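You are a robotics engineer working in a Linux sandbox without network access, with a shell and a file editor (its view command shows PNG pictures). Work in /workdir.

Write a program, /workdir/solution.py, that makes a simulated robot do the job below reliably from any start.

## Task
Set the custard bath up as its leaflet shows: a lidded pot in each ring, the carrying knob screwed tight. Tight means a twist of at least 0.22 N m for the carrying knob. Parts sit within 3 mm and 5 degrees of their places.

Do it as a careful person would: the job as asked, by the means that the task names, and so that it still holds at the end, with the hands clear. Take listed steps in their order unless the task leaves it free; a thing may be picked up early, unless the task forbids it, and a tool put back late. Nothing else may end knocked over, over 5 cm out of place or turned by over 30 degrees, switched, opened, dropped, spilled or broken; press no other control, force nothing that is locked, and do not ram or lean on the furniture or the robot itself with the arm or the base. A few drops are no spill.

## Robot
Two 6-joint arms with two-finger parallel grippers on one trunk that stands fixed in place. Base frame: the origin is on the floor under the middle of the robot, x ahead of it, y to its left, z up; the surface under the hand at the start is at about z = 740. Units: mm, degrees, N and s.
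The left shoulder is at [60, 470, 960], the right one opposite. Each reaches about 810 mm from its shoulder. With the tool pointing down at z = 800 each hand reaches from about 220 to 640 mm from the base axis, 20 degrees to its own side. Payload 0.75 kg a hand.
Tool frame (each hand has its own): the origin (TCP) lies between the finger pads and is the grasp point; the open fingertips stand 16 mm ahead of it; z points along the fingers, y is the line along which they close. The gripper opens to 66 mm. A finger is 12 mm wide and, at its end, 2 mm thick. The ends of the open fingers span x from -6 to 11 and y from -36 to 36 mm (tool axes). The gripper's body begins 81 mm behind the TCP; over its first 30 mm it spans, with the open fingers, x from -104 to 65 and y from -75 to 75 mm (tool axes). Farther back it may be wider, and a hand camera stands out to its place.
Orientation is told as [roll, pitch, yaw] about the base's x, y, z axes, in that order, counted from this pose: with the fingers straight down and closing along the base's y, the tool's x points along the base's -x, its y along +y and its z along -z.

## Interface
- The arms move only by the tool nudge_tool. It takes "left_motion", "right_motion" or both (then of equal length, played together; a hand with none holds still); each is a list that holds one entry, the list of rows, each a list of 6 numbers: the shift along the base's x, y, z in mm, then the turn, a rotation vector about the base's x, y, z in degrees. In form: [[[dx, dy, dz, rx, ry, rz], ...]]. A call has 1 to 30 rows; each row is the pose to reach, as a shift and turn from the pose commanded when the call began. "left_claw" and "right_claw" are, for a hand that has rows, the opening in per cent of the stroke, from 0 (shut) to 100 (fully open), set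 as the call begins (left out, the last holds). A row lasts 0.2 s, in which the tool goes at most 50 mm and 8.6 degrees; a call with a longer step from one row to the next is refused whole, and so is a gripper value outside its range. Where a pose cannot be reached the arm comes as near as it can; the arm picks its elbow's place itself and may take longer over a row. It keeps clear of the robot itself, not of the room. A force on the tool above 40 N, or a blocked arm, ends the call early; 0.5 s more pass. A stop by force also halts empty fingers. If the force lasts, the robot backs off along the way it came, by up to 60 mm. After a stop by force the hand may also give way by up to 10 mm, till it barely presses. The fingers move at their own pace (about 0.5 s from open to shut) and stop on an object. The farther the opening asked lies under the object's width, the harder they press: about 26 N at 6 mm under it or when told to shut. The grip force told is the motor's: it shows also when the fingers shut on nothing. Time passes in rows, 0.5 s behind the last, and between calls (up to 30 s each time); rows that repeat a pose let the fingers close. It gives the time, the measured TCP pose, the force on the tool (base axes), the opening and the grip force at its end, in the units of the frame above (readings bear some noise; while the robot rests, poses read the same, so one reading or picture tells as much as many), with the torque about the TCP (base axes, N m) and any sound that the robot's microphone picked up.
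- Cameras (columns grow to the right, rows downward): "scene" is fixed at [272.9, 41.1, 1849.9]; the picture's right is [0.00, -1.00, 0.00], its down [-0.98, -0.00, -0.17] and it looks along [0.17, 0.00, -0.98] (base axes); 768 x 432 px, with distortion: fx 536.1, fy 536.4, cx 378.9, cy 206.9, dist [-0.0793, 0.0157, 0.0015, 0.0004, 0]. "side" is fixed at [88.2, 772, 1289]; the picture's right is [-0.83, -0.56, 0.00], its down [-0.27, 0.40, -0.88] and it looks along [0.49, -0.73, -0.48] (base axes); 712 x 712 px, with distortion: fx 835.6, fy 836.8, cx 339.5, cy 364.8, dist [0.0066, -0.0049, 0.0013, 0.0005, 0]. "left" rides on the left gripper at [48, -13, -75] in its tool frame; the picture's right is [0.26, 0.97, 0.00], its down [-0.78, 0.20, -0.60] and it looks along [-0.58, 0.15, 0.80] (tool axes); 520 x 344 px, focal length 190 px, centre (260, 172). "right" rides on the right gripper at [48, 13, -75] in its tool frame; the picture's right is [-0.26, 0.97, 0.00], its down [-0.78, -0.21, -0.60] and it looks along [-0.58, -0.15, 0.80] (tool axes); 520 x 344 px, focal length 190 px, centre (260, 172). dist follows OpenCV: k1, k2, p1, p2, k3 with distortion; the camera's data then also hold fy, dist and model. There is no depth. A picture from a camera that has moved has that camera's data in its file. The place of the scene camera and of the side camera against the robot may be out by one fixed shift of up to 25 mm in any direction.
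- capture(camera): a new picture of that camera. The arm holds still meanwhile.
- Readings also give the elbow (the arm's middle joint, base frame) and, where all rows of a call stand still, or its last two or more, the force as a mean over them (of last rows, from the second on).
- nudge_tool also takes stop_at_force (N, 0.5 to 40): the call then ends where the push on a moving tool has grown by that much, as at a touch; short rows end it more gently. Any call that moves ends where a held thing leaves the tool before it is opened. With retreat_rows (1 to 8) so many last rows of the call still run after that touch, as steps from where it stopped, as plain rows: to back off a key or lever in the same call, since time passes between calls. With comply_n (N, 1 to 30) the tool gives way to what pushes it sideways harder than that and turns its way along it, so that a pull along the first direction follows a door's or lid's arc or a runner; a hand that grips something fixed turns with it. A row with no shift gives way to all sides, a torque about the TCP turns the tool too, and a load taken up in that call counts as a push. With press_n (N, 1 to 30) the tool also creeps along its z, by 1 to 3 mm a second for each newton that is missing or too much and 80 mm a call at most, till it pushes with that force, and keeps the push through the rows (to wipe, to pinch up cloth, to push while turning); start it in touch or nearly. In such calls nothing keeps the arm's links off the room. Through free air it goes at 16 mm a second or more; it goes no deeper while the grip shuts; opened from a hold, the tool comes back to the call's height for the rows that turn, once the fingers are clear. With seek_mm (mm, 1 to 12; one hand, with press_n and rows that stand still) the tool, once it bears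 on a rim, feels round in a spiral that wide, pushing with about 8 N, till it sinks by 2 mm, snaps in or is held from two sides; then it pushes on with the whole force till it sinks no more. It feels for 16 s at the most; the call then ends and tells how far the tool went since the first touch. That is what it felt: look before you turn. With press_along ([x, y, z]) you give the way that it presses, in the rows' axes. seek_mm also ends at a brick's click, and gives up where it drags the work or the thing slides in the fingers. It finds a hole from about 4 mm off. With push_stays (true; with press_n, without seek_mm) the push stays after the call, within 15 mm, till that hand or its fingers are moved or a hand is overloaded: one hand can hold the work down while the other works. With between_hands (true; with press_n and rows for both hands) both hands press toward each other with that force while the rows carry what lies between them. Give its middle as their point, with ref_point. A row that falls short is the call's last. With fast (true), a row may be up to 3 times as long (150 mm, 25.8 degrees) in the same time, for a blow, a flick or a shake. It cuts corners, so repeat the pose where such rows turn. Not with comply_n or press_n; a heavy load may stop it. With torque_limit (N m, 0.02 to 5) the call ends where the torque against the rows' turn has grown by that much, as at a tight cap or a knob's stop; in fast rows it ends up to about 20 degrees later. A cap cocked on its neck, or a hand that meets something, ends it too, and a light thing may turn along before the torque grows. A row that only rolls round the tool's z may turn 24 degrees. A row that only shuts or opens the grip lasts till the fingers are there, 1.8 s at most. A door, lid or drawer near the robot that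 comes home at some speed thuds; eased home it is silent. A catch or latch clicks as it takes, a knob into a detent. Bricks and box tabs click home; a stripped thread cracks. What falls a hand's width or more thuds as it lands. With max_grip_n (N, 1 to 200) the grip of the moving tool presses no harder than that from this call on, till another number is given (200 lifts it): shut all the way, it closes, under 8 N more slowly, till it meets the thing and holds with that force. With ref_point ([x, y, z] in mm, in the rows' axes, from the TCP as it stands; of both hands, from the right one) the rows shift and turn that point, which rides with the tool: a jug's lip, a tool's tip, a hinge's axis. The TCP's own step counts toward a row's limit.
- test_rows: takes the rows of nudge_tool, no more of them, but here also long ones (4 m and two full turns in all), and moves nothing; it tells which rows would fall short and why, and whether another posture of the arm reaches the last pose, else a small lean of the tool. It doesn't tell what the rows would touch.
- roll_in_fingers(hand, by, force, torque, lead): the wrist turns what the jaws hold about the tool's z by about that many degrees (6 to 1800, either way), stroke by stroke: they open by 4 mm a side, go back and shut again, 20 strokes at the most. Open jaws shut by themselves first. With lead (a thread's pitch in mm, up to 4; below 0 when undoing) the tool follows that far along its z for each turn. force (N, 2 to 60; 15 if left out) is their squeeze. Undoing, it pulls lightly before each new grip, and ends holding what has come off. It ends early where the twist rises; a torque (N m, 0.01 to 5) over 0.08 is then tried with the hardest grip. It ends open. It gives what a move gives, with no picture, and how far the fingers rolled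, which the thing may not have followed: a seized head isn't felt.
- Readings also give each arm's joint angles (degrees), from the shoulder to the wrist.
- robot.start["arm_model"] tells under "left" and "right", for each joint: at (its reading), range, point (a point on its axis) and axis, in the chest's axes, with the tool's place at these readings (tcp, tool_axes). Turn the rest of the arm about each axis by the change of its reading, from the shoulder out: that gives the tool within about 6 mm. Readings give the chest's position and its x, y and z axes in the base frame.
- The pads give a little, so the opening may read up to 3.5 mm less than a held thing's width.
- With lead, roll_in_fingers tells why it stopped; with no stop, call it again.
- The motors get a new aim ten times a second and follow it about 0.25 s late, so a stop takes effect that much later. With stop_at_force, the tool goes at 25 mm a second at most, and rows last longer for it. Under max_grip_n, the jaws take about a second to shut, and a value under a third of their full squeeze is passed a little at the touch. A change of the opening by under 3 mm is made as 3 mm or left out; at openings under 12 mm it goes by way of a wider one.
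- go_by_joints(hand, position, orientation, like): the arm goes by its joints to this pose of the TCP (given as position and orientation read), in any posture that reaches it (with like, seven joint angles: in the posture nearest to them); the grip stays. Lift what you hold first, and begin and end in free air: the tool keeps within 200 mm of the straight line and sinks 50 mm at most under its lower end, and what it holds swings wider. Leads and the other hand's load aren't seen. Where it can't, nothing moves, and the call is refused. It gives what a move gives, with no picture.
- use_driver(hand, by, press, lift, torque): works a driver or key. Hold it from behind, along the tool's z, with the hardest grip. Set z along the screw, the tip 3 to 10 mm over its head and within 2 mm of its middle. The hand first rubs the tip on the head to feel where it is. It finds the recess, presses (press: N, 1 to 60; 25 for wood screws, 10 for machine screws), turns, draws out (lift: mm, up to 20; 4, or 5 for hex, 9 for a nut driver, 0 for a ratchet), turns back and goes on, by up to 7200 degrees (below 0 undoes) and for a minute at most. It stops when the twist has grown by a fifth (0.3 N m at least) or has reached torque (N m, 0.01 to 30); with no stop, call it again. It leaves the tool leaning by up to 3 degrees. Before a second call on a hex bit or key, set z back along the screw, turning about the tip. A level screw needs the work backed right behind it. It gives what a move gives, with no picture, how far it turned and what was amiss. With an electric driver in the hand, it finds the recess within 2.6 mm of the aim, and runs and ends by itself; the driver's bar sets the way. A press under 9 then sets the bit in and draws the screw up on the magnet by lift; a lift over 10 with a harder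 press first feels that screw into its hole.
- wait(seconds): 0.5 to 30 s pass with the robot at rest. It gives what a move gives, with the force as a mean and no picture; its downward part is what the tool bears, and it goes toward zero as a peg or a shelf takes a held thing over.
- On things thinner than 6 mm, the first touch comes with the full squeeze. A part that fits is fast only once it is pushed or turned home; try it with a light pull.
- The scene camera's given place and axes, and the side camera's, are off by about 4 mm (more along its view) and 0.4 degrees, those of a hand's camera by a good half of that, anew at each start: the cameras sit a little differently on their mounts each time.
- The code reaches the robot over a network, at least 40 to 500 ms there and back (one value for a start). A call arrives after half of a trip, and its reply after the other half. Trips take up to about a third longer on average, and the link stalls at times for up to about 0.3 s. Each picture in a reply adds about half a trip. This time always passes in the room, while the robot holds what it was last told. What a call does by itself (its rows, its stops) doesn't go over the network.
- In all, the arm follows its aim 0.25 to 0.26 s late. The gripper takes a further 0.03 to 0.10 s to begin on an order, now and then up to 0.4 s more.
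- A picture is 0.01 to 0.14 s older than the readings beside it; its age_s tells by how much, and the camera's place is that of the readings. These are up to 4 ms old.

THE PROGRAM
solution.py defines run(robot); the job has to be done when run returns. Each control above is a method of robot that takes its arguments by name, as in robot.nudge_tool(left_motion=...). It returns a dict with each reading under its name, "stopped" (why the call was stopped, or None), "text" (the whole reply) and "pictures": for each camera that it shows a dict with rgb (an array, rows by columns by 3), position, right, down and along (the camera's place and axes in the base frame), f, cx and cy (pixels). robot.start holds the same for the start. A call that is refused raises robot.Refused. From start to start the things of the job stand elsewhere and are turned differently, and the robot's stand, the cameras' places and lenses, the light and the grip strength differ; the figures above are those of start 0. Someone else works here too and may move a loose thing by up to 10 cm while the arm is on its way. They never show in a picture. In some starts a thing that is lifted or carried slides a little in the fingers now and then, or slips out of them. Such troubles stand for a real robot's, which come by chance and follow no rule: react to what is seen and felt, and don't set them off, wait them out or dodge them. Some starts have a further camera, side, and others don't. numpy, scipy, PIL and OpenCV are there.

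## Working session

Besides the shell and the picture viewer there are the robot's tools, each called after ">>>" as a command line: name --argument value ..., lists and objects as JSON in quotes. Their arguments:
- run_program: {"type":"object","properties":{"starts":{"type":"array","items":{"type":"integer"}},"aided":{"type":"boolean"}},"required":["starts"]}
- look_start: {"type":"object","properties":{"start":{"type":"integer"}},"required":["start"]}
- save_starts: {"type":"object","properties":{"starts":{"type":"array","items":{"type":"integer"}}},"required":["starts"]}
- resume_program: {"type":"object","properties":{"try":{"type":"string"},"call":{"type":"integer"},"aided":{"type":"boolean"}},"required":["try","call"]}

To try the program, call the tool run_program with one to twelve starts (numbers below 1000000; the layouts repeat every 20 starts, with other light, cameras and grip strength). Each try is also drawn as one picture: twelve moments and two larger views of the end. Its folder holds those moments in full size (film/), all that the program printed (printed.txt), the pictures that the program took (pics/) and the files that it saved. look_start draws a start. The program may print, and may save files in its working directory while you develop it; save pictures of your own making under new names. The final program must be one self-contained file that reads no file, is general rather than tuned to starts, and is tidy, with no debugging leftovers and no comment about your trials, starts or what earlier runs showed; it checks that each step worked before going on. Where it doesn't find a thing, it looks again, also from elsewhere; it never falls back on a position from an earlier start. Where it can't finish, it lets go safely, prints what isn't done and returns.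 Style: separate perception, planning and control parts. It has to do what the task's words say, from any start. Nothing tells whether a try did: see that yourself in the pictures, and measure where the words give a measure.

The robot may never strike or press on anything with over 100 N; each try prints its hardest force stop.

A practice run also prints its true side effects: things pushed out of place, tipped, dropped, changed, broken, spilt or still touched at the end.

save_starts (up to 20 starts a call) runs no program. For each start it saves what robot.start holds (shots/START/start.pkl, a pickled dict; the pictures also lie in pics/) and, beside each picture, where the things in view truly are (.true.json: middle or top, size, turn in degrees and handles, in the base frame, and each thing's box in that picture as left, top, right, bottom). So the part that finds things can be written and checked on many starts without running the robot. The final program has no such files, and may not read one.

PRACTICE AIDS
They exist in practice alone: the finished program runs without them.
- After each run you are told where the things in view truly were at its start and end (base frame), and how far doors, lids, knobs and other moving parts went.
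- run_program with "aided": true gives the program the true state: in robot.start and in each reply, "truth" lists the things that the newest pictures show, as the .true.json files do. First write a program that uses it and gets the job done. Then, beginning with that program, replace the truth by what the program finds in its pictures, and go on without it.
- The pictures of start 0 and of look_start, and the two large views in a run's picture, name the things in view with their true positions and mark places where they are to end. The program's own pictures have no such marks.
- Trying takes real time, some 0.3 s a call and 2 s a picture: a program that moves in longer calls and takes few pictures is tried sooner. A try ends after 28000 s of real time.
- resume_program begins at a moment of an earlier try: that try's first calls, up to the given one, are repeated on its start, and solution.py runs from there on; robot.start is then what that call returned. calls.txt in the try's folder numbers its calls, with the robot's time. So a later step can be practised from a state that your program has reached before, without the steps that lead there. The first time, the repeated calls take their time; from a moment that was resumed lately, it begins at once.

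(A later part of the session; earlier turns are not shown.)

```bash
cd /workdir && ls && wc -l src/*.py
```

```text
dev
old
pics
runs
shots
solution.py
src
start0
    13 src/00_head.py
   251 src/10_geometry.py
    82 src/15_parts.py
   232 src/20_picture.py
   126 src/25_search.py
   227 src/30_estimate.py
   148 src/35_eyes.py
   368 src/40_planning.py
   139 src/50_control.py
   268 src/55_handling.py
   277 src/60_job.py
  2131 total
```

```bash
cd /workdir && cat src/00_head.py src/10_geometry.py src/15_parts.py
```

```text
"""Sets the custard bath up: trivet, sleeve, ring holder and knob on the pan's post, then four lidded pots.

The parts of this file are geometry, perception, planning, control and the job's steps.
Lengths are in mm and angles in radians, in the robot's base frame unless another frame is named.
"""
import itertools
from contextlib import suppress
from dataclasses import dataclass, replace
from functools import partial

import cv2
import numpy as np
from scipy.spatial.transform import Rotation
# ======================================================================================================
# Geometry: poses, the arms and the shapes of the parts
# ======================================================================================================

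DEG = np.pi / 180
UP = np.array([0., 0., 1.])
HANDS = ('left', 'right')
SIDE = {'left': 1, 'right': -1}
SHOULDER = {hand: np.array([60., 470. * SIDE[hand], 960.]) for hand in HANDS}
UPPER_ARM, ELBOW_CRANK = np.hypot(300, 59.55), np.arctan2(59.55, 300)
FOREARM, HAND_LENGTH = 300., 199.74
JOINT_LOW = np.array([-175, -104, 2, -175, -105, -175]) * DEG
JOINT_HIGH = np.array([175, 70, 178, 175, 126, 175]) * DEG
JOINT_LEVERS = np.array([550, 450, 400, 250, 250, 250])
FINGERS_DOWN = np.diag([-1., 1., -1.])
FULL_OPENING = 66.
PAD = np.array([3., 0., 9.])        # the middle of the fingers' ends, in the tool frame
TABLE_Z, BOARD_Z = 740., 750.
SLIGHT_TILT = 5 * DEG


def norm(v):
    return np.linalg.norm(v, axis=-1)


def unit(v):
    return v / (norm(v)[..., None] + 1e-12)


def wrap(angle, period=2 * np.pi):
    return (angle + period / 2) % period - period / 2


def bearing(v):
    return np.arctan2(v[1], v[0])


def heading(angle):
    return np.array([np.cos(angle), np.sin(angle), 0.])


def skew(v):
    return np.array([[0, -v[2], v[1]], [v[2], 0, -v[0]], [-v[1], v[0], 0]])


def turn(vector):
    """The rotation matrix of a rotation vector."""
    angle, k = np.linalg.norm(vector) + 1e-12, skew(vector)
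    return np.eye(3) + np.sin(angle) / angle * k + (1 - np.cos(angle)) / angle ** 2 * k @ k


def turn_of(matrix):
    return Rotation.from_matrix(matrix).as_rotvec()


def turn_y(angle):
    c, s = np.cos(angle), np.sin(angle)
    return np.array([[c, 0, s], [0, 1, 0], [-s, 0, c]])


def turn_z(angle):
    c, s = np.cos(angle), np.sin(angle)
    return np.array([[c, -s, 0], [s, c, 0], [0, 0, 1]])


class Pose:
    """A position p and axes R. `a @ b` chains two poses, `a(points)` takes points out of a's frame."""

    def __init__(self, p=(0, 0, 0), R=np.eye(3)):
        self.p, self.R = np.array(p, float), R

    def __matmul__(self, other):
        return Pose(self.p + self.R @ other.p, self.R @ other.R)

    def __call__(self, points):
        return np.asarray(points) @ self.R.T + self.p

    @property
    def inverse(self):
        return Pose(-self.R.T @ self.p, self.R.T)

    @property
    def yaw(self):
        return np.arctan2(self.R[1, 0] - self.R[0, 1], self.R[0, 0] + self.R[1, 1])

    @property
    def tilt(self):
        return np.arccos(np.clip(self.R[2, 2], -1, 1))

    def shifted(self, shift):
        return Pose(self.p + shift, self.R)

    def upright(self):
        return Pose(self.p, turn_z(self.yaw))

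    def stance(self):
        """This pose without its turn about its own z; a slight tilt is left out too."""
        return Pose(self.p, turn(unit(np.cross(UP, self.R[:, 2])) * self.tilt * (self.tilt > SLIGHT_TILT)))

    def moved(self, step):
        """This pose after a step: a shift and a turn about its own origin, both in the outer axes."""
        return Pose(self.p + step[:3], turn(step[3:]) @ self.R)

    def step_to(self, other):
        return np.r_[other.p - self.p, turn_of(other.R @ self.R.T)]


def poses_between(start, end, length, angle):
    step = start.step_to(end)
    count = int(max(norm(step[:3]) / length, norm(step[3:]) / angle)) + 1
    return [start.moved(step * (i + 1) / count) for i in range(count)]


def eased(count):
    """Shares from 0 (left out) to 1 that begin and end gently."""
    return (1 - np.cos(np.arange(1, count + 1) / count * np.pi)) / 2


def carry_step(axes, lever):
    """Maps a step given in `axes` to the step, in outer axes, of a point that rides along at `lever`."""
    return np.block([[axes, -skew(lever) @ axes], [np.zeros((3, 3)), axes]])


def arm_chain(hand, q):
    """The tool's pose at joint angles q, with a point on each joint's axis and that axis."""
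    waist = turn_z(q[0])
    elbow = SHOULDER[hand] + waist @ turn_y(q[1] + ELBOW_CRANK)[:, 2] * UPPER_ARM
    forearm = waist @ turn_y(q[1] + q[2]) @ turn_z(q[3])
    wrist = elbow + forearm[:, 2] * FOREARM
    axes = forearm @ turn_y(q[4]) @ turn_z(q[5])
    return (Pose(wrist + axes[:, 2] * HAND_LENGTH, axes),
            np.array([SHOULDER[hand], SHOULDER[hand], elbow, wrist, wrist, wrist]),
            np.array([UP, waist[:, 1], waist[:, 1], forearm[:, 2], forearm[:, 1], axes[:, 2]]))


def tool_at(hand, q):
    return arm_chain(hand, q)[0]


def arm_jacobian(hand, q):
    tool, points, axes = arm_chain(hand, q)
    return np.c_[np.cross(axes, tool.p - points), axes].T


def wrist_vector(hand, tool):
    return tool.p - tool.R[:, 2] * HAND_LENGTH - SHOULDER[hand]


def joints_for(hand, tool):
    """Joint angles for a tool pose, elbow up; the arm is simply stretched if the pose is too far away."""
    wrist = wrist_vector(hand, tool)
    span = min(norm(wrist), UPPER_ARM + FOREARM - 1e-3)
    lift = np.arccos((UPPER_ARM ** 2 + span ** 2 - FOREARM ** 2) / (2 * UPPER_ARM * span))
    inner = np.arccos((UPPER_ARM ** 2 + FOREARM ** 2 - span ** 2) / (2 * UPPER_ARM * FOREARM))
    shoulder = np.arctan2(norm(wrist[:2]), wrist[2]) - lift - ELBOW_CRANK
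    elbow = np.pi - inner + ELBOW_CRANK
    rest = (turn_z(bearing(wrist)) @ turn_y(shoulder + elbow)).T @ tool.R
    return np.array([bearing(wrist), shoulder, elbow, bearing(rest[:, 2]),
                     np.arccos(np.clip(rest[2, 2], -1, 1)), np.arctan2(rest[2, 1], -rest[2, 0])])


def weight_torques(hand, q):
    """How hard the arm's own weight pulls on each joint, in rough units of about one."""
    tool, points, axes = arm_chain(hand, q)
    pull = np.cross(tool.R[:, 2], -UP)
    elbow = np.sin(q[1] + q[2]) + .3 * pull @ axes[1]
    return np.array([0, 1.4 * np.sin(q[1] + ELBOW_CRANK) + elbow, elbow, pull @ axes[3], pull @ axes[4], 0])


def tool_axes(azimuth, lean, camera_ahead=False):
    """Fingers pointing down and leaning towards `azimuth`, closing across that direction."""
    return turn_z(azimuth) @ turn_y(-lean) @ FINGERS_DOWN @ turn_z(np.pi * camera_ahead)


def section(corners, lobes=0, depth=0.):
    """A cross-section of radius one, round or with lobes."""
    a = np.arange(corners) * 2 * np.pi / corners
    return np.c_[np.cos(a), np.sin(a)] * (1 - depth * np.sin(lobes * a / 2) ** 2)[:, None]


SQUARE = np.array([[1., 1.], [-1., 1.], [-1., -1.], [1., -1.]])


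def sweep(cross_section, profile, place=Pose()):
    """A surface through scaled cross-sections.

    The profile runs from the foot outward, up and inward. Each of its points is (radius, z) and may add
    the material from there on; such a point is also a line that shows where it is no outline.
    """
    grid = place([np.c_[cross_section * point[0], np.full(len(cross_section), point[1])] for point in profile])
    materials = list(itertools.accumulate((point[2:] for point in profile), lambda old, new: new or old))
    return grid, [m[0] for m in materials[:-1]], [point[2:] not in ((), ('anything',)) for point in profile]


def rod(start, end, radius, material):
    along = np.subtract(end, start)
    z = unit(along)
    x = unit(np.cross(UP, z))
    return sweep(section(16), [(radius, 0, material), (radius, norm(along))], Pose(start, np.c_[x, np.cross(z, x), z]))


class Mesh:
    """Flat four-cornered faces, and the edges between them."""

    def __init__(self, *sweeps):
        faces, materials, edges, neighbours, marked = [], [], [], [], []
        for grid, row_materials, row_marks in sweeps:
            first, count = len(faces), grid.shape[1]
            for i, j in itertools.product(range(len(grid) - 1), range(count)):
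                k, face = (j + 1) % count, first + i * count + j
                faces.append([grid[i, j], grid[i, k], grid[i + 1, k], grid[i + 1, j]])
                materials.append(row_materials[i])
                edges.append([grid[i, k], grid[i + 1, k]])
                neighbours.append([face, first + i * count + k])
                marked.append(False)
                if i:
                    edges.append([grid[i, j], grid[i, k]])
                    neighbours.append([face, face - count])
                    marked.append(row_marks[i])
        self.faces, self.materials = np.array(faces), np.array(materials)
        self.edges, self.neighbours, self.marked = np.array(edges), np.array(neighbours), np.array(marked)
        self.centres = self.faces.mean(1)
        self.areas = np.cross(self.faces[:, 2] - self.faces[:, 0], self.faces[:, 3] - self.faces[:, 1]) / 2
        self.middle = (self.faces.min((0, 1)) + self.faces.max((0, 1))) / 2
        self.extent = norm(self.faces - self.middle).max()
        self.corners = np.unique(self.faces[::2, ::3].reshape(-1, 3), axis=0)

    def resting(self, axes):
        """The pose with these axes in which the mesh rests on the level zero, with its middle over the origin."""
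        return Pose(-np.r_[axes[:2] @ self.middle, (self.corners @ axes[2]).min()], axes)

    def facing(self, eye):
        return ((eye - self.centres) * self.areas).sum(1) > 0

    def outline(self, eye):
        """Numbers of the edges that show as lines from `eye`, unless something lies before them."""
        first, second = self.facing(eye)[self.neighbours].T
        return np.flatnonzero((first != second) | (self.marked & first))

    def hides(self, eye, points):
        """Which of the points lie behind this mesh as seen from `eye`."""
        rays = points - eye
        hidden = norm(np.cross(unit(rays), self.middle - eye)) < self.extent
        if hidden.any():
            front = self.facing(eye)
            corners = self.faces[front] - eye
            walls = np.cross(corners, np.roll(corners, -1, axis=1))
            normals = unit(self.areas[front])
            behind = (normals @ rays[hidden].T) < (normals * corners[:, 0]).sum(1)[:, None] - .2
            hidden[hidden] = (behind & (walls @ rays[hidden].T <= 0).all(1)).any(0)
        return hidden
POST_TOP, WALL_RADIUS = 123.5, 102.
RING_CENTRES = [np.array([41. * x, 41. * y, 0.]) for x in (1, -1) for y in (1, -1)]


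def pan_mesh(inside, *more):
    bowl = sweep(section(96), [(99, 0, 'blue'), (105.7, 39.8, 'black'), (104.4, 42), (102.5, 39.8, 'cream'), *inside])
    bends = np.array([(103, -28.3, 33.1), (127.7, -21.1, 36), (127.7, 21.1, 36), (103, 28.3, 33.1)])
    handles = [rod(a * (s, s, 1), b * (s, s, 1), 4.2, 'blue') for s in (1, -1) for a, b in zip(bends, bends[1:])]
    return Mesh(bowl, *more, *handles)


def empty_pan_mesh():
    post = sweep(SQUARE, [(6, 4, 'steel'), (6, 107.9, 'steel'), (4.2, 112.3), (0, 112.3)])
    stud = sweep(section(16), [(3.9, 112.3, 'steel'), (3.9, 121.7), (3, POST_TOP, 'steel'), (0, POST_TOP)])
    return pan_mesh([(96, 8), (90, 4), (7, 4)], post, stud)


def post_end_mesh():
    """The post as it shows from above, through the trivet's bore."""
    return Mesh(sweep(SQUARE, [(5.6, 90, 'steel'), (5.6, 107.9), (0, 108)]),
                sweep(section(16), [(3.3, 122.5, 'steel'), (3.3, POST_TOP), (0, POST_TOP)]))


def trivet_mesh():
    plate = sweep(section(96), [(13.5, 9, 'steel'), (91, 9), (91, 9.7), (13.5, 9.7)])
    hub = sweep(section(32), [(13.5, 9.7, 'steel'), (13.5, 27, 'steel'), (8.87, 27, 'black'), (8.87, 2.7), (14, 0)])
    return Mesh(plate, hub)


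def sleeve_mesh():
    return Mesh(sweep(section(32), [(11, 0, 'red'), (14.4, 0), (14.4, 14), (13.8, 15), (9.96, 15, 'red'),
                                    (8.9, 1.8), (11, 0)]))


def holder_mesh():
    ring = [(28.5, 2.5, 'steel'), (33.7, 2.5), (33.7, 3), (28.5, 3), (28.5, 2.5), (33.7, 2.5)]
    tube = sweep(SQUARE, [(10.5, 3, 'steel'), (10.5, 66, 'steel'), (6.2, 66, 'black'), (6.2, 0)])
    return Mesh(tube, *(sweep(section(40), ring, Pose(centre)) for centre in RING_CENTRES))


def knob_mesh():
    boss = sweep(section(24), [(0, 0, 'black'), (9.8, 0), (11, 15)])
    head = sweep(section(48, 8, .095), [(0, 15, 'black'), (18.75, 15), (18.75, 26.3), (10, 26.3)])
    top = sweep(section(32), [(17, 26.3, 'black'), (16.25, 29), (0, 29)])
    return Mesh(boss, head, top)


def pot_mesh():
    return Mesh(sweep(section(48), [(0, 0, 'clay'), (21, 0), (25.35, 8), (26, 18), (25.25, 58, 'white'),
                                    (23.15, 58, 'white'), (23.15, 46, 'custard'), (0, 46)]))


def lid_mesh():
    return Mesh(sweep(section(48), [(0, 0, 'white'), (21, 0), (22, 7.3), (26.6, 7.3), (26.6, 8.6),
                                    (6.7, 16.7, 'clay'), (8.3, 28), (6.7, 30), (0, 30)]))


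@dataclass(frozen=True, eq=False)
class Kind:
    """What is known of a sort of part. Its frame stands in the middle of its foot, z up."""
    name: str
    mesh: Mesh
    radius: float
    grip_height: float
    grip_width: float       # as the gripper reads it
    columns: tuple          # its room, as tubes (x, y, inner radius, outer radius, top); the first one is gripped
    period: float = 0.      # the turn after which it looks the same again; 0 if it is round


PAN = Kind('pan', empty_pan_mesh(), 106, 33, 4.3, ((0, 0, 98, 106, 42), (0, 0, 0, 8.5, 110), (0, 0, 0, 4, POST_TOP),
                                                  (108, 0, 0, 33, 41), (-108, 0, 0, 33, 41)), np.pi)
TRIVET = Kind('trivet', trivet_mesh(), 91, 21, 26.4, ((0, 0, 0, 14, 27), (0, 0, 0, 91, 10)))
SLEEVE = Kind('sleeve', sleeve_mesh(), 14.5, 11, 27.3, ((0, 0, 0, 14.5, 15),))
HOLDER = Kind('holder', holder_mesh(), 92, 52, 20.5, ((0, 0, 0, 15, 66), (0, 0, 0, 28, 3),
                                                      *((x, y, 28.5, 34, 3) for x, y, _ in RING_CENTRES)), np.pi / 2)
KNOB = Kind('knob', knob_mesh(), 19, 20, 36.3, ((0, 0, 0, 19, 29),), np.pi / 4)
POT = Kind('pot', pot_mesh(), 26, 47, 51, ((0, 0, 0, 26, 58),))
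LID = Kind('lid', lid_mesh(), 27, 25, 15.4, ((0, 0, 0, 9, 30), (0, 0, 0, 27, 12)))
LID_BY_ITS_RIM = replace(LID, grip_height=8, grip_width=51.5)
STOCK = {PAN: 1, TRIVET: 1, LID: 4, SLEEVE: 1, POT: 4, KNOB: 1, HOLDER: 1}
POST_END = post_end_mesh()
PAN_WITH_ANYTHING = pan_mesh([(100, 27), (99, 27, 'anything'), (0, 27)])
```

```bash
cd /workdir && cat src/20_picture.py src/25_search.py
```

```text
# ======================================================================================================
# Perception: pictures, fitting shapes to them, and the estimate of where everything is
# ======================================================================================================

DIRECTIONS = 8

# One finger in the tool frame, y counted outward from half the opening: its straight edges and its convex pieces.
FINGER_EDGES = np.array([[(8.34, .3, 15.77), (16.87, 17.18, -25)], [(8.34, .17, 15.77), (-1.69, -.04, 15.29)],
                         [(-1.69, -.04, 15.29), (-22.39, 5.45, -45)]])
FINGER_PIECES = [np.array(piece, float) for piece in (
    [(8.4, 0, 16), (-1.7, 0, 16), (20, 4.5, -39), (20, 23, -39), (-27, 6.6, -58), (-27, 24, -58)],
    [(x, y, z) for x, z in ((20, -39), (24.5, -46), (26, -51), (24.5, -56), (-27, -58)) for y in (5.5, 24.5)],
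    [(x, y, z) for x in (-27, 21) for y in (7, 24.5) for z in (-58, -78)])]


def finger_points(points, side, opening):
    return points * (1, side, 1) + (0, side * opening / 2, 0)


class Picture:
    """One camera picture with its lens."""

    def __init__(self, shot):
        self.rgb = np.asarray(shot['rgb'], np.float32)
        self.given_pose = Pose(shot['position'], turn(turn_of(np.c_[shot['right'], shot['down'], shot['along']])))
        self.focal = np.array([shot['f'], shot.get('fy', shot['f'])])
        self.centre = np.array([shot['cx'], shot['cy']]) - .5
        self.distortion = shot.get('dist')
        self.clear = np.zeros(self.rgb.shape[:2], np.uint8)
        self.clear[3:-3, 3:-3] = 1
        self._lines = {}

    def project(self, points):
        """Pixels of points given in the camera's frame."""
        flat = points[..., :2] / np.maximum(points[..., 2:], 2.)
        if self.distortion is not None:
            k1, k2, p1, p2, k3 = self.distortion
            x, y = flat[..., 0], flat[..., 1]
            r2 = np.minimum(x * x + y * y, 2.)
            flat = flat * (1 + r2 * (k1 + r2 * (k2 + r2 * k3)))[..., None] + np.stack(
                [2 * p1 * x * y + p2 * (r2 + 2 * x * x), p1 * (r2 + 2 * y * y) + 2 * p2 * x * y], -1)
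        return flat * self.focal + self.centre

    def project_edges(self, pose, points, tangents):
        """Pixels and normals of a body's edge points, and how the pixels follow a step of its pose."""
        places = pose(points)
        pixels = self.project(places)
        by_shift = np.stack([self.project(places + .01 * axis) - pixels for axis in np.eye(3)], -1) / .01
        along = unit(np.einsum('nij,nj->ni', by_shift, tangents @ pose.R.T))
        by_turn = np.cross((places - pose.p)[:, None], by_shift)
        return pixels, along[:, ::-1] * (1, -1), np.concatenate([by_shift, by_turn], -1)

    def cover(self, points, margin=3):
        """Leaves out what lies behind a convex body, given by points in the camera's frame."""
        hull = cv2.convexHull(np.clip(self.project(points), -5000, 5000).round().astype(np.int32))
        cv2.fillConvexPoly(self.clear, hull, 0)
        cv2.polylines(self.clear, [hull], True, 0, 2 * margin)

    def cells(self, pixels):
        """Rows and columns of pixels; those outside the picture land on its border, which is never clear."""
        rows, columns = self.clear.shape
        return (np.clip(pixels[..., 1] + .5, 0, rows - 1).astype(np.intp),
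                np.clip(pixels[..., 0] + .5, 0, columns - 1).astype(np.intp))

    def shows(self, points):
        return self.clear[self.cells(self.project(points))] > 0

    def line_strength(self, pixels, normals, slack):
        """From 0 to 1: how clearly a line with that normal passes within `slack` pixels of each pixel."""
        if not self._lines:
            smooth = cv2.GaussianBlur(self.rgb, (0, 0), .6)
            gx, gy = (cv2.Scharr(smooth, cv2.CV_32F, *order) / 32 for order in ((1, 0), (0, 1)))
            xx, xy, yy = (gx * gx).sum(2), (gx * gy).sum(2), (gy * gy).sum(2)
            slopes = np.float32([np.sqrt(np.maximum(c * c * xx + 2 * c * s * xy + s * s * yy, 0))
                                 for c, s, _ in map(heading, np.arange(DIRECTIONS) * np.pi / DIRECTIONS)])
            excess = np.maximum(slopes - 1.5 * np.roll(slopes, DIRECTIONS // 2, 0), 0)
            self._lines[0] = excess ** 2 / (excess ** 2 + 8 ** 2)
        if slack not in self._lines:
            disc = cv2.getStructuringElement(cv2.MORPH_ELLIPSE, (2 * slack + 1,) * 2)
            self._lines[slack] = np.array([cv2.GaussianBlur(cv2.dilate(layer, disc), (0, 0), .5 * slack)
                                           for layer in self._lines[0]])
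        direction = np.round(np.arctan2(normals[..., 1], normals[..., 0]) / np.pi * DIRECTIONS).astype(int)
        rows, columns = self.cells(pixels)
        return np.where(self.clear[rows, columns], self._lines[slack][direction % DIRECTIONS, rows, columns], .25)

    def nearest_lines(self, pixels, normals, reach):
        """How far along each normal the best line within `reach` lies, and from 0 to 1 how clear it is."""
        steps = np.arange(-reach - 1, reach + 1.01, .25)
        across = pixels[:, None] + normals[:, None] * steps[:, None]
        along = (normals[:, ::-1] * (1, -1))[:, None]
        colours = sum(cv2.remap(self.rgb, np.float32(across + k * along), None, cv2.INTER_CUBIC,
                                borderMode=cv2.BORDER_REPLICATE) for k in (-1, 0, 1)) / 3
        slope = norm(colours[:, 6:] - colours[:, :-6])
        before, middle, after, steps = slope[:, :-2], slope[:, 1:-1], slope[:, 2:], steps[4:-4]
        peaks = middle * ((middle > before) & (middle >= after))
        best = np.arange(len(pixels)), (np.minimum(peaks, 50) * np.exp(-1.4 * (steps / reach) ** 2)).argmax(1)
        bend = np.minimum(before[best] - 2 * middle[best] + after[best], -1e-6)
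        offsets = steps[best[1]] + .25 * np.clip(.5 * (before[best] - after[best]) / bend, -1, 1)
        return offsets, np.clip((peaks[best] - 8) / 16, 0, 1) * self.clear[self.cells(pixels)]


def spread_evenly(sizes, count):
    """Picks `count` places along pieces of these sizes: the number of each one's piece and how far along it."""
    ends = np.cumsum(sizes)
    marks = (np.arange(count) + .5) * np.sum(sizes) / max(count, 1)
    pieces = np.searchsorted(ends, marks)
    return pieces, 1 - (ends[pieces] - marks) / sizes[pieces]


def unhidden(points, bodies):
    """Which points can be seen past the bodies, given as (mesh, pose); all in the camera's frame."""
    seen = np.ones(len(points), bool)
    for mesh, pose in bodies:
        back = pose.inverse
        seen[seen] = ~mesh.hides(back.p, back(points[seen]))
    return seen


def outline_samples(picture, mesh, pose, most):
    """Points and tangents along the lines by which a mesh on its own would show."""
    edges = mesh.edges[mesh.outline(pose.inverse.p)]
    rays = unit(pose(edges))
    lengths = norm(rays[:, 1] - rays[:, 0]) * picture.focal[0]
    pieces, along = spread_evenly(lengths, int(min(lengths.sum() / 2, most)))
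    tangents = edges[pieces, 1] - edges[pieces, 0]
    points = edges[pieces, 0] + tangents * along[:, None]
    seen = unhidden(pose(points), [(mesh, pose)])
    return points[seen], unit(tangents[seen])


def edge_samples(picture, mesh, pose, others):
    """Those of the outline's samples that the picture shows past the other bodies, and their share of all."""
    points, tangents = outline_samples(picture, mesh, pose, 320)
    seen = picture.shows(pose(points))
    seen[seen] = unhidden(pose(points[seen]), others)
    return points[seen], tangents[seen], seen.sum() / max(len(seen), 1)


def face_samples(mesh, pose, count=90):
    """Points on the faces that a mesh turns to the camera, and their materials."""
    rays = pose.inverse.p - mesh.centres
    faces, _ = spread_evenly(np.maximum((unit(rays) * mesh.areas).sum(1), 0) / norm(rays) ** 2, count)
    along = (.15 + .7 * (np.arange(count) * .618 % 1))[:, None]
    points = mesh.faces[faces, :2].mean(1) * (1 - along) + mesh.faces[faces, 2:].mean(1) * along
    seen = unhidden(pose(points), [(mesh, pose)])
    return points[seen], mesh.materials[faces[seen]]


@dataclass
class Fit:
    """A body's pose in a camera's frame. The edges cost (step' weight step) / 2 - pull' step for a step from it."""
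    pose: Pose
    weight: np.ndarray
    pull: np.ndarray
    support: float      # the share of the edge points that lie on a line
    surprise: float     # the distance from the expected pose, in standard deviations

    @property
    def merit(self):
        return self.support - .005 * self.surprise ** 2


def coarse_steps(picture, pose, covariance, points, tangents, count=3):
    """The likeliest steps from an expected pose that bring the edge points near lines, and how near."""
    pixels, normals, motion = picture.project_edges(pose, points, tangents)
    common = motion.mean(0)
    spread = common @ covariance @ common.T + .1 * np.eye(2)
    gain = covariance @ common.T @ np.linalg.inv(spread)
    across = np.einsum('ni,nij->nj', normals, motion)
    left_over = np.einsum('ni,ij,nj->n', across, covariance - gain @ common @ covariance, across)
    slack = int(np.clip(1.5 * np.sqrt(max(left_over.mean(), 0)), 1, 4))
    reach = int(np.clip(3.5 * np.sqrt(spread.diagonal().max()), 2, 70))
    axis = np.arange(-reach, reach + 1, 1 + reach // 30)
    shifts = np.stack(np.meshgrid(axis, axis), -1)
    few = slice(None, None, 1 + len(points) // 120)
    places = pixels[few] + np.einsum('nij,abj->abni', motion[few] @ gain, shifts)
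    score = picture.line_strength(places, normals[few], slack).mean(2)
    score = np.float32(score - .004 * np.einsum('abi,ij,abj->ab', shifts, np.linalg.inv(spread), shifts))
    peaks = (score == cv2.dilate(score, np.ones((3, 3)))) & (score > score.max() - .12)
    return [gain @ shift for shift in shifts[peaks][np.argsort(-score[peaks])[:count]]], slack


def refine(picture, expected, covariance, points, tangents, step, slack):
    """Draws the edge points onto the nearest lines, beginning at `step` from the expected pose."""
    prior = np.linalg.inv(covariance)
    for reach in [slack + 3, slack + 2, slack + 2] + [3] * (slack - 1) + [2, 2]:
        pose = expected.moved(step)
        pixels, normals, motion = picture.project_edges(pose, points, tangents)
        offsets, clearness = picture.nearest_lines(pixels, normals, reach)
        # Light and blur shift or swell all of a body's lines together; three more unknowns stand for that.
        swell = np.tanh(((pixels - pixels.mean(0)) * normals).sum(1) / 3)
        rows = np.c_[np.einsum('ni,nij->nj', normals, motion), normals, swell]
        change = np.zeros(9)
        for _ in range(4):
            trust = clearness / (1 + ((offsets - rows @ change) / (reach / 3)) ** 2) ** 2 / .6 ** 2
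            weight = rows.T @ (rows * trust[:, None]) + np.diag([0] * 6 + [1 / .2 ** 2] * 3)
            pull = rows.T @ (trust * offsets)
            change = np.linalg.solve(weight + np.pad(prior, (0, 3)), pull - np.pad(prior @ step, (0, 3)))
        step = step + change[:6]
    shared = weight[:6, 6:] @ np.linalg.inv(weight[6:, 6:])
    in_sight = max(picture.clear[picture.cells(pixels)].sum(), .6 * len(points))
    support = (np.minimum(2 * clearness, 1) * (abs(offsets - rows @ change) < .8)).sum() / in_sight
    return Fit(pose, weight[:6, :6] - shared @ weight[6:, :6], pull[:6] - shared @ pull[6:], support,
               np.sqrt(step @ prior @ step))


def fit_mesh(picture, mesh, expected, covariance, others, least_share):
    """Fits a mesh to the picture near its expected pose. Gives None if too little of it is in sight."""
    points, tangents, share = edge_samples(picture, mesh, expected, others)
    if len(points) < 14 or share < least_share:
        return None
    steps, slack = coarse_steps(picture, expected, covariance, points, tangents)
    fits = []
    for step in steps:
        if norm(step[:3]) > 1.5:
            points, tangents, share = edge_samples(picture, mesh, expected.moved(step), others)
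        if len(points) >= 14 and share > max(least_share, .35 * (norm(step[:3]) > 8)):
            fits.append(refine(picture, expected, covariance, points, tangents, step, slack))
    return max(fits, key=lambda fit: fit.merit, default=None)


def fit_fingers(picture, mount, opening):
    """Fits the fingers' edges; the fit's pose is that of the tool in the frame of its camera."""
    edges = np.concatenate([finger_points(FINGER_EDGES, side, opening) for side in (1, -1)])
    tangents = edges[:, 1] - edges[:, 0]
    pieces, along = spread_evenly(norm(tangents), 120)
    points = edges[pieces, 0] + tangents[pieces] * (.05 + .9 * along[:, None])
    expected = mount.inverse
    root = carry_step(np.eye(3), expected.p) * [1.6, 1.6, 3.2, .15 * DEG, .15 * DEG, .3 * DEG]
    model = (picture, expected, root @ root.T, points, unit(tangents[pieces]))
    steps, slack = coarse_steps(*model)
    return max((refine(*model, step, slack + 3) for step in steps), key=lambda fit: fit.support)
# A colour is told by its brightness against the wood, red over green and green over blue, all as logarithms.
# Each material has a usual colour and a spread about it.
COLOURS = {
    'steel': ((.3, .04, .04), (.45, .08, .11)), 'black': ((-.8, .04, .02), (.3, .12, .15)),
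    'white': ((.5, .07, .08), (.3, .08, .11)), 'cream': ((.45, .05, .1), (.25, .07, .09)),
    'clay': ((-.2, .42, .35), (.35, .12, .16)), 'custard': ((.1, .19, .61), (.3, .09, .13)),
    'red': ((-.25, .88, .2), (.45, .22, .16)), 'blue': ((-.3, -.12, -.2), (.45, .18, .15)),
    'wood': ((0, .23, .31), (.4, .07, .07)), 'anything': ((0, 0, 0), (9, 9, 9))}

SPREAD_ON_DISC = np.array([heading(2.4 * i) * np.sqrt(i / 80) for i in range(1, 81)])


def log_colours(rgb):
    logs = np.log(rgb + 6)
    colours = np.stack([logs.mean(2), logs[..., 0] - logs[..., 1], logs[..., 1] - logs[..., 2]], -1)
    wood = (abs(colours[..., 1] - .3) < .17) & (abs(colours[..., 2] - .36) < .16)
    colours[..., 0] -= np.median(colours[..., 0][wood] if wood.mean() > .02 else colours[..., 0])
    return colours


@dataclass
class Sighting:
    pose: Pose
    score: float


def best_first(sightings):
    return sorted(sightings, key=lambda sighting: -sighting.score)


class Searcher:
    """Looks through one picture for parts, by their lines and colours."""

    def __init__(self, picture, camera, on_bare_wood=True):
        self.picture, self.camera, self.on_bare_wood = picture, camera, on_bare_wood
        self.colours = colours = log_colours(picture.rgb)
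        self.likeness = {material: np.where(picture.clear, 30 / (30 + norm((colours - usual) / spread) ** 4), .3)
                         for material, (usual, spread) in COLOURS.items()}

    def _cells(self, points):
        return self.picture.cells(self.picture.project(self.camera.inverse(points)))

    def roughness(self, place, radius):
        """About zero where a level disc shows nothing but bare wood of one shade."""
        cells = self._cells(place + SPREAD_ON_DISC * radius)
        return self.colours[cells].std(0).sum() + 1 - self.likeness['wood'][cells].mean()

    def novelties(self, earlier, kind, middle, half_size):
        """Places on a level rectangle, the likeliest first, where such a part has turned up since an earlier view."""
        xs, ys = (np.arange(-half, half, 3) for half in half_size)
        places = middle + np.stack(np.meshgrid(xs, ys, 0), -1)[:, :, 0]
        changed = norm(cv2.GaussianBlur(self.colours - earlier.colours, (0, 0), 1) / (.22, .1, .1)) > 1
        alike = np.max([self.likeness[material] for material in set(kind.mesh.materials)], axis=0)
        evidence = cv2.GaussianBlur((changed * alike)[self._cells(places)], (0, 0), kind.radius / 4)
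        peaks = (evidence == cv2.dilate(evidence, np.ones((9, 9)))) & (evidence > max(.3 * evidence.max(), .01))
        return places[peaks][np.argsort(-evidence[peaks])]

    def scores(self, kind, pose, shifts, slack):
        """From 0 to 1: how well the picture shows such a part at the pose, moved by each of the level shifts."""
        mesh, seen = PAN_WITH_ANYTHING if kind is PAN else kind.mesh, self.camera.inverse @ pose
        moves = shifts @ self.camera.R[:2]
        if seen.p[2] < 25:
            return np.zeros(len(shifts))

        def spots(points, tangents):
            pixels, normals, motion = self.picture.project_edges(seen, points, tangents)
            return pixels + np.einsum('nij,sj->sni', motion[..., :3], moves, optimize=True), normals

        lines = self.picture.line_strength(*spots(*outline_samples(self.picture, mesh, seen, 100)), slack)
        points, materials = face_samples(mesh, seen, 60)
        rows, columns = self.picture.cells(spots(points, points)[0])
        groups = {material: materials == material for material in set(materials)}
        colour = np.average([self.likeness[m][rows[:, g], columns[:, g]].mean(1) for m, g in groups.items()],
                            axis=0, weights=[np.sqrt(g.sum()) for g in groups.values()])
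        scores = (lines.sum(1) / max(lines.shape[1], 1)) ** .6 * colour ** .4
        if self.on_bare_wood:
            ground = SPREAD_ON_DISC * (kind.radius + 14)
            ground = ground[unhidden(seen(ground), [(mesh, seen)])]
            bare = self.likeness['wood'][self.picture.cells(spots(ground, ground)[0])].sum(1) / max(len(ground), 1)
            scores *= (.3 + .7 * bare) ** (len(ground) / 100)
        return scores

    def best_near(self, kind, pose, size, turns=(0,), slack=1):
        """The best sighting within a level square round a pose, turned by any of these angles."""
        step = 1.4 * slack ** .7 * norm(pose.p - self.camera.p) / self.picture.focal[0]
        axis = np.linspace(-size / 2, size / 2, max(int(size / step) + 1, 5))
        shifts = np.stack(np.meshgrid(axis, axis), -1).reshape(-1, 2)
        poses = [pose @ Pose(R=turn_z(angle)) for angle in turns]
        scores = np.array([self.scores(kind, turned, shifts, slack) for turned in poses])
        which, shift = np.unravel_index(scores.argmax(), scores.shape)
        return Sighting(poses[which].shifted(np.r_[shifts[shift], 0]), scores.max())

    def find(self, kind, middle, half_size):
        """Sightings of upright parts of a kind on a level rectangle, the best first."""
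        size = min(.2 * norm(middle - self.camera.p), 2 * kind.radius + 10)
        xs, ys = (size * np.arange(-round(half / size), round(half / size) + 1) for half in half_size)
        turns = np.arange(0, kind.period, 10 * DEG) if kind is HOLDER else [0.]
        rough = [self.best_near(kind, Pose(middle + (x, y, 0)), size, turns) for x in xs for y in ys]
        turns = np.arange(0, kind.period + 1e-6, 4 * DEG)
        fine = [self.best_near(kind, sighting.pose, max(size / 10, 8), turns)
                for sighting in best_first(rough)[:4 if kind.period else 16]]
        kept = []
        for sighting in best_first(fine):
            if all(norm(sighting.pose.p - other.pose.p) > 1.5 * kind.radius for other in kept):
                kept.append(sighting)
        return kept


def attitudes(kind):
    """Axes in which a part may come to rest after a fall, close enough together to begin a fit from."""
    tilts = np.arange(0, 61, 12) if kind in (TRIVET, HOLDER) else np.arange(0, 181, 15)
    turns = np.arange(0, 90, 10) * DEG if kind is HOLDER else [0]
    return [turn(heading(azimuth) * tilt) @ turn_z(angle) for tilt in tilts * DEG for angle in turns
            for azimuth in np.linspace(0, 2 * np.pi, int(19 * np.sin(tilt) + 1.01), endpoint=False)]


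def settle(kind, pose, views, bodies):
    """Fits a part to several views from a rough pose. `bodies` gives the other things in a camera's frame."""
    supports = []
    for spread, view in itertools.product((1, .6, .3), views):
        covariance = np.diag(spread * np.repeat([5, 8 * DEG], 3)) ** 2
        fit = fit_mesh(view.picture, kind.mesh, view.camera.inverse @ pose, covariance, bodies(view.camera), .25)
        pose = view.camera @ fit.pose if fit else pose
        supports.append(fit.support if fit else .3)
    scores = [view.best_near(kind, pose, 4).score for view in views]
    return Sighting(pose, np.mean(supports[-len(views):] + scores))
```

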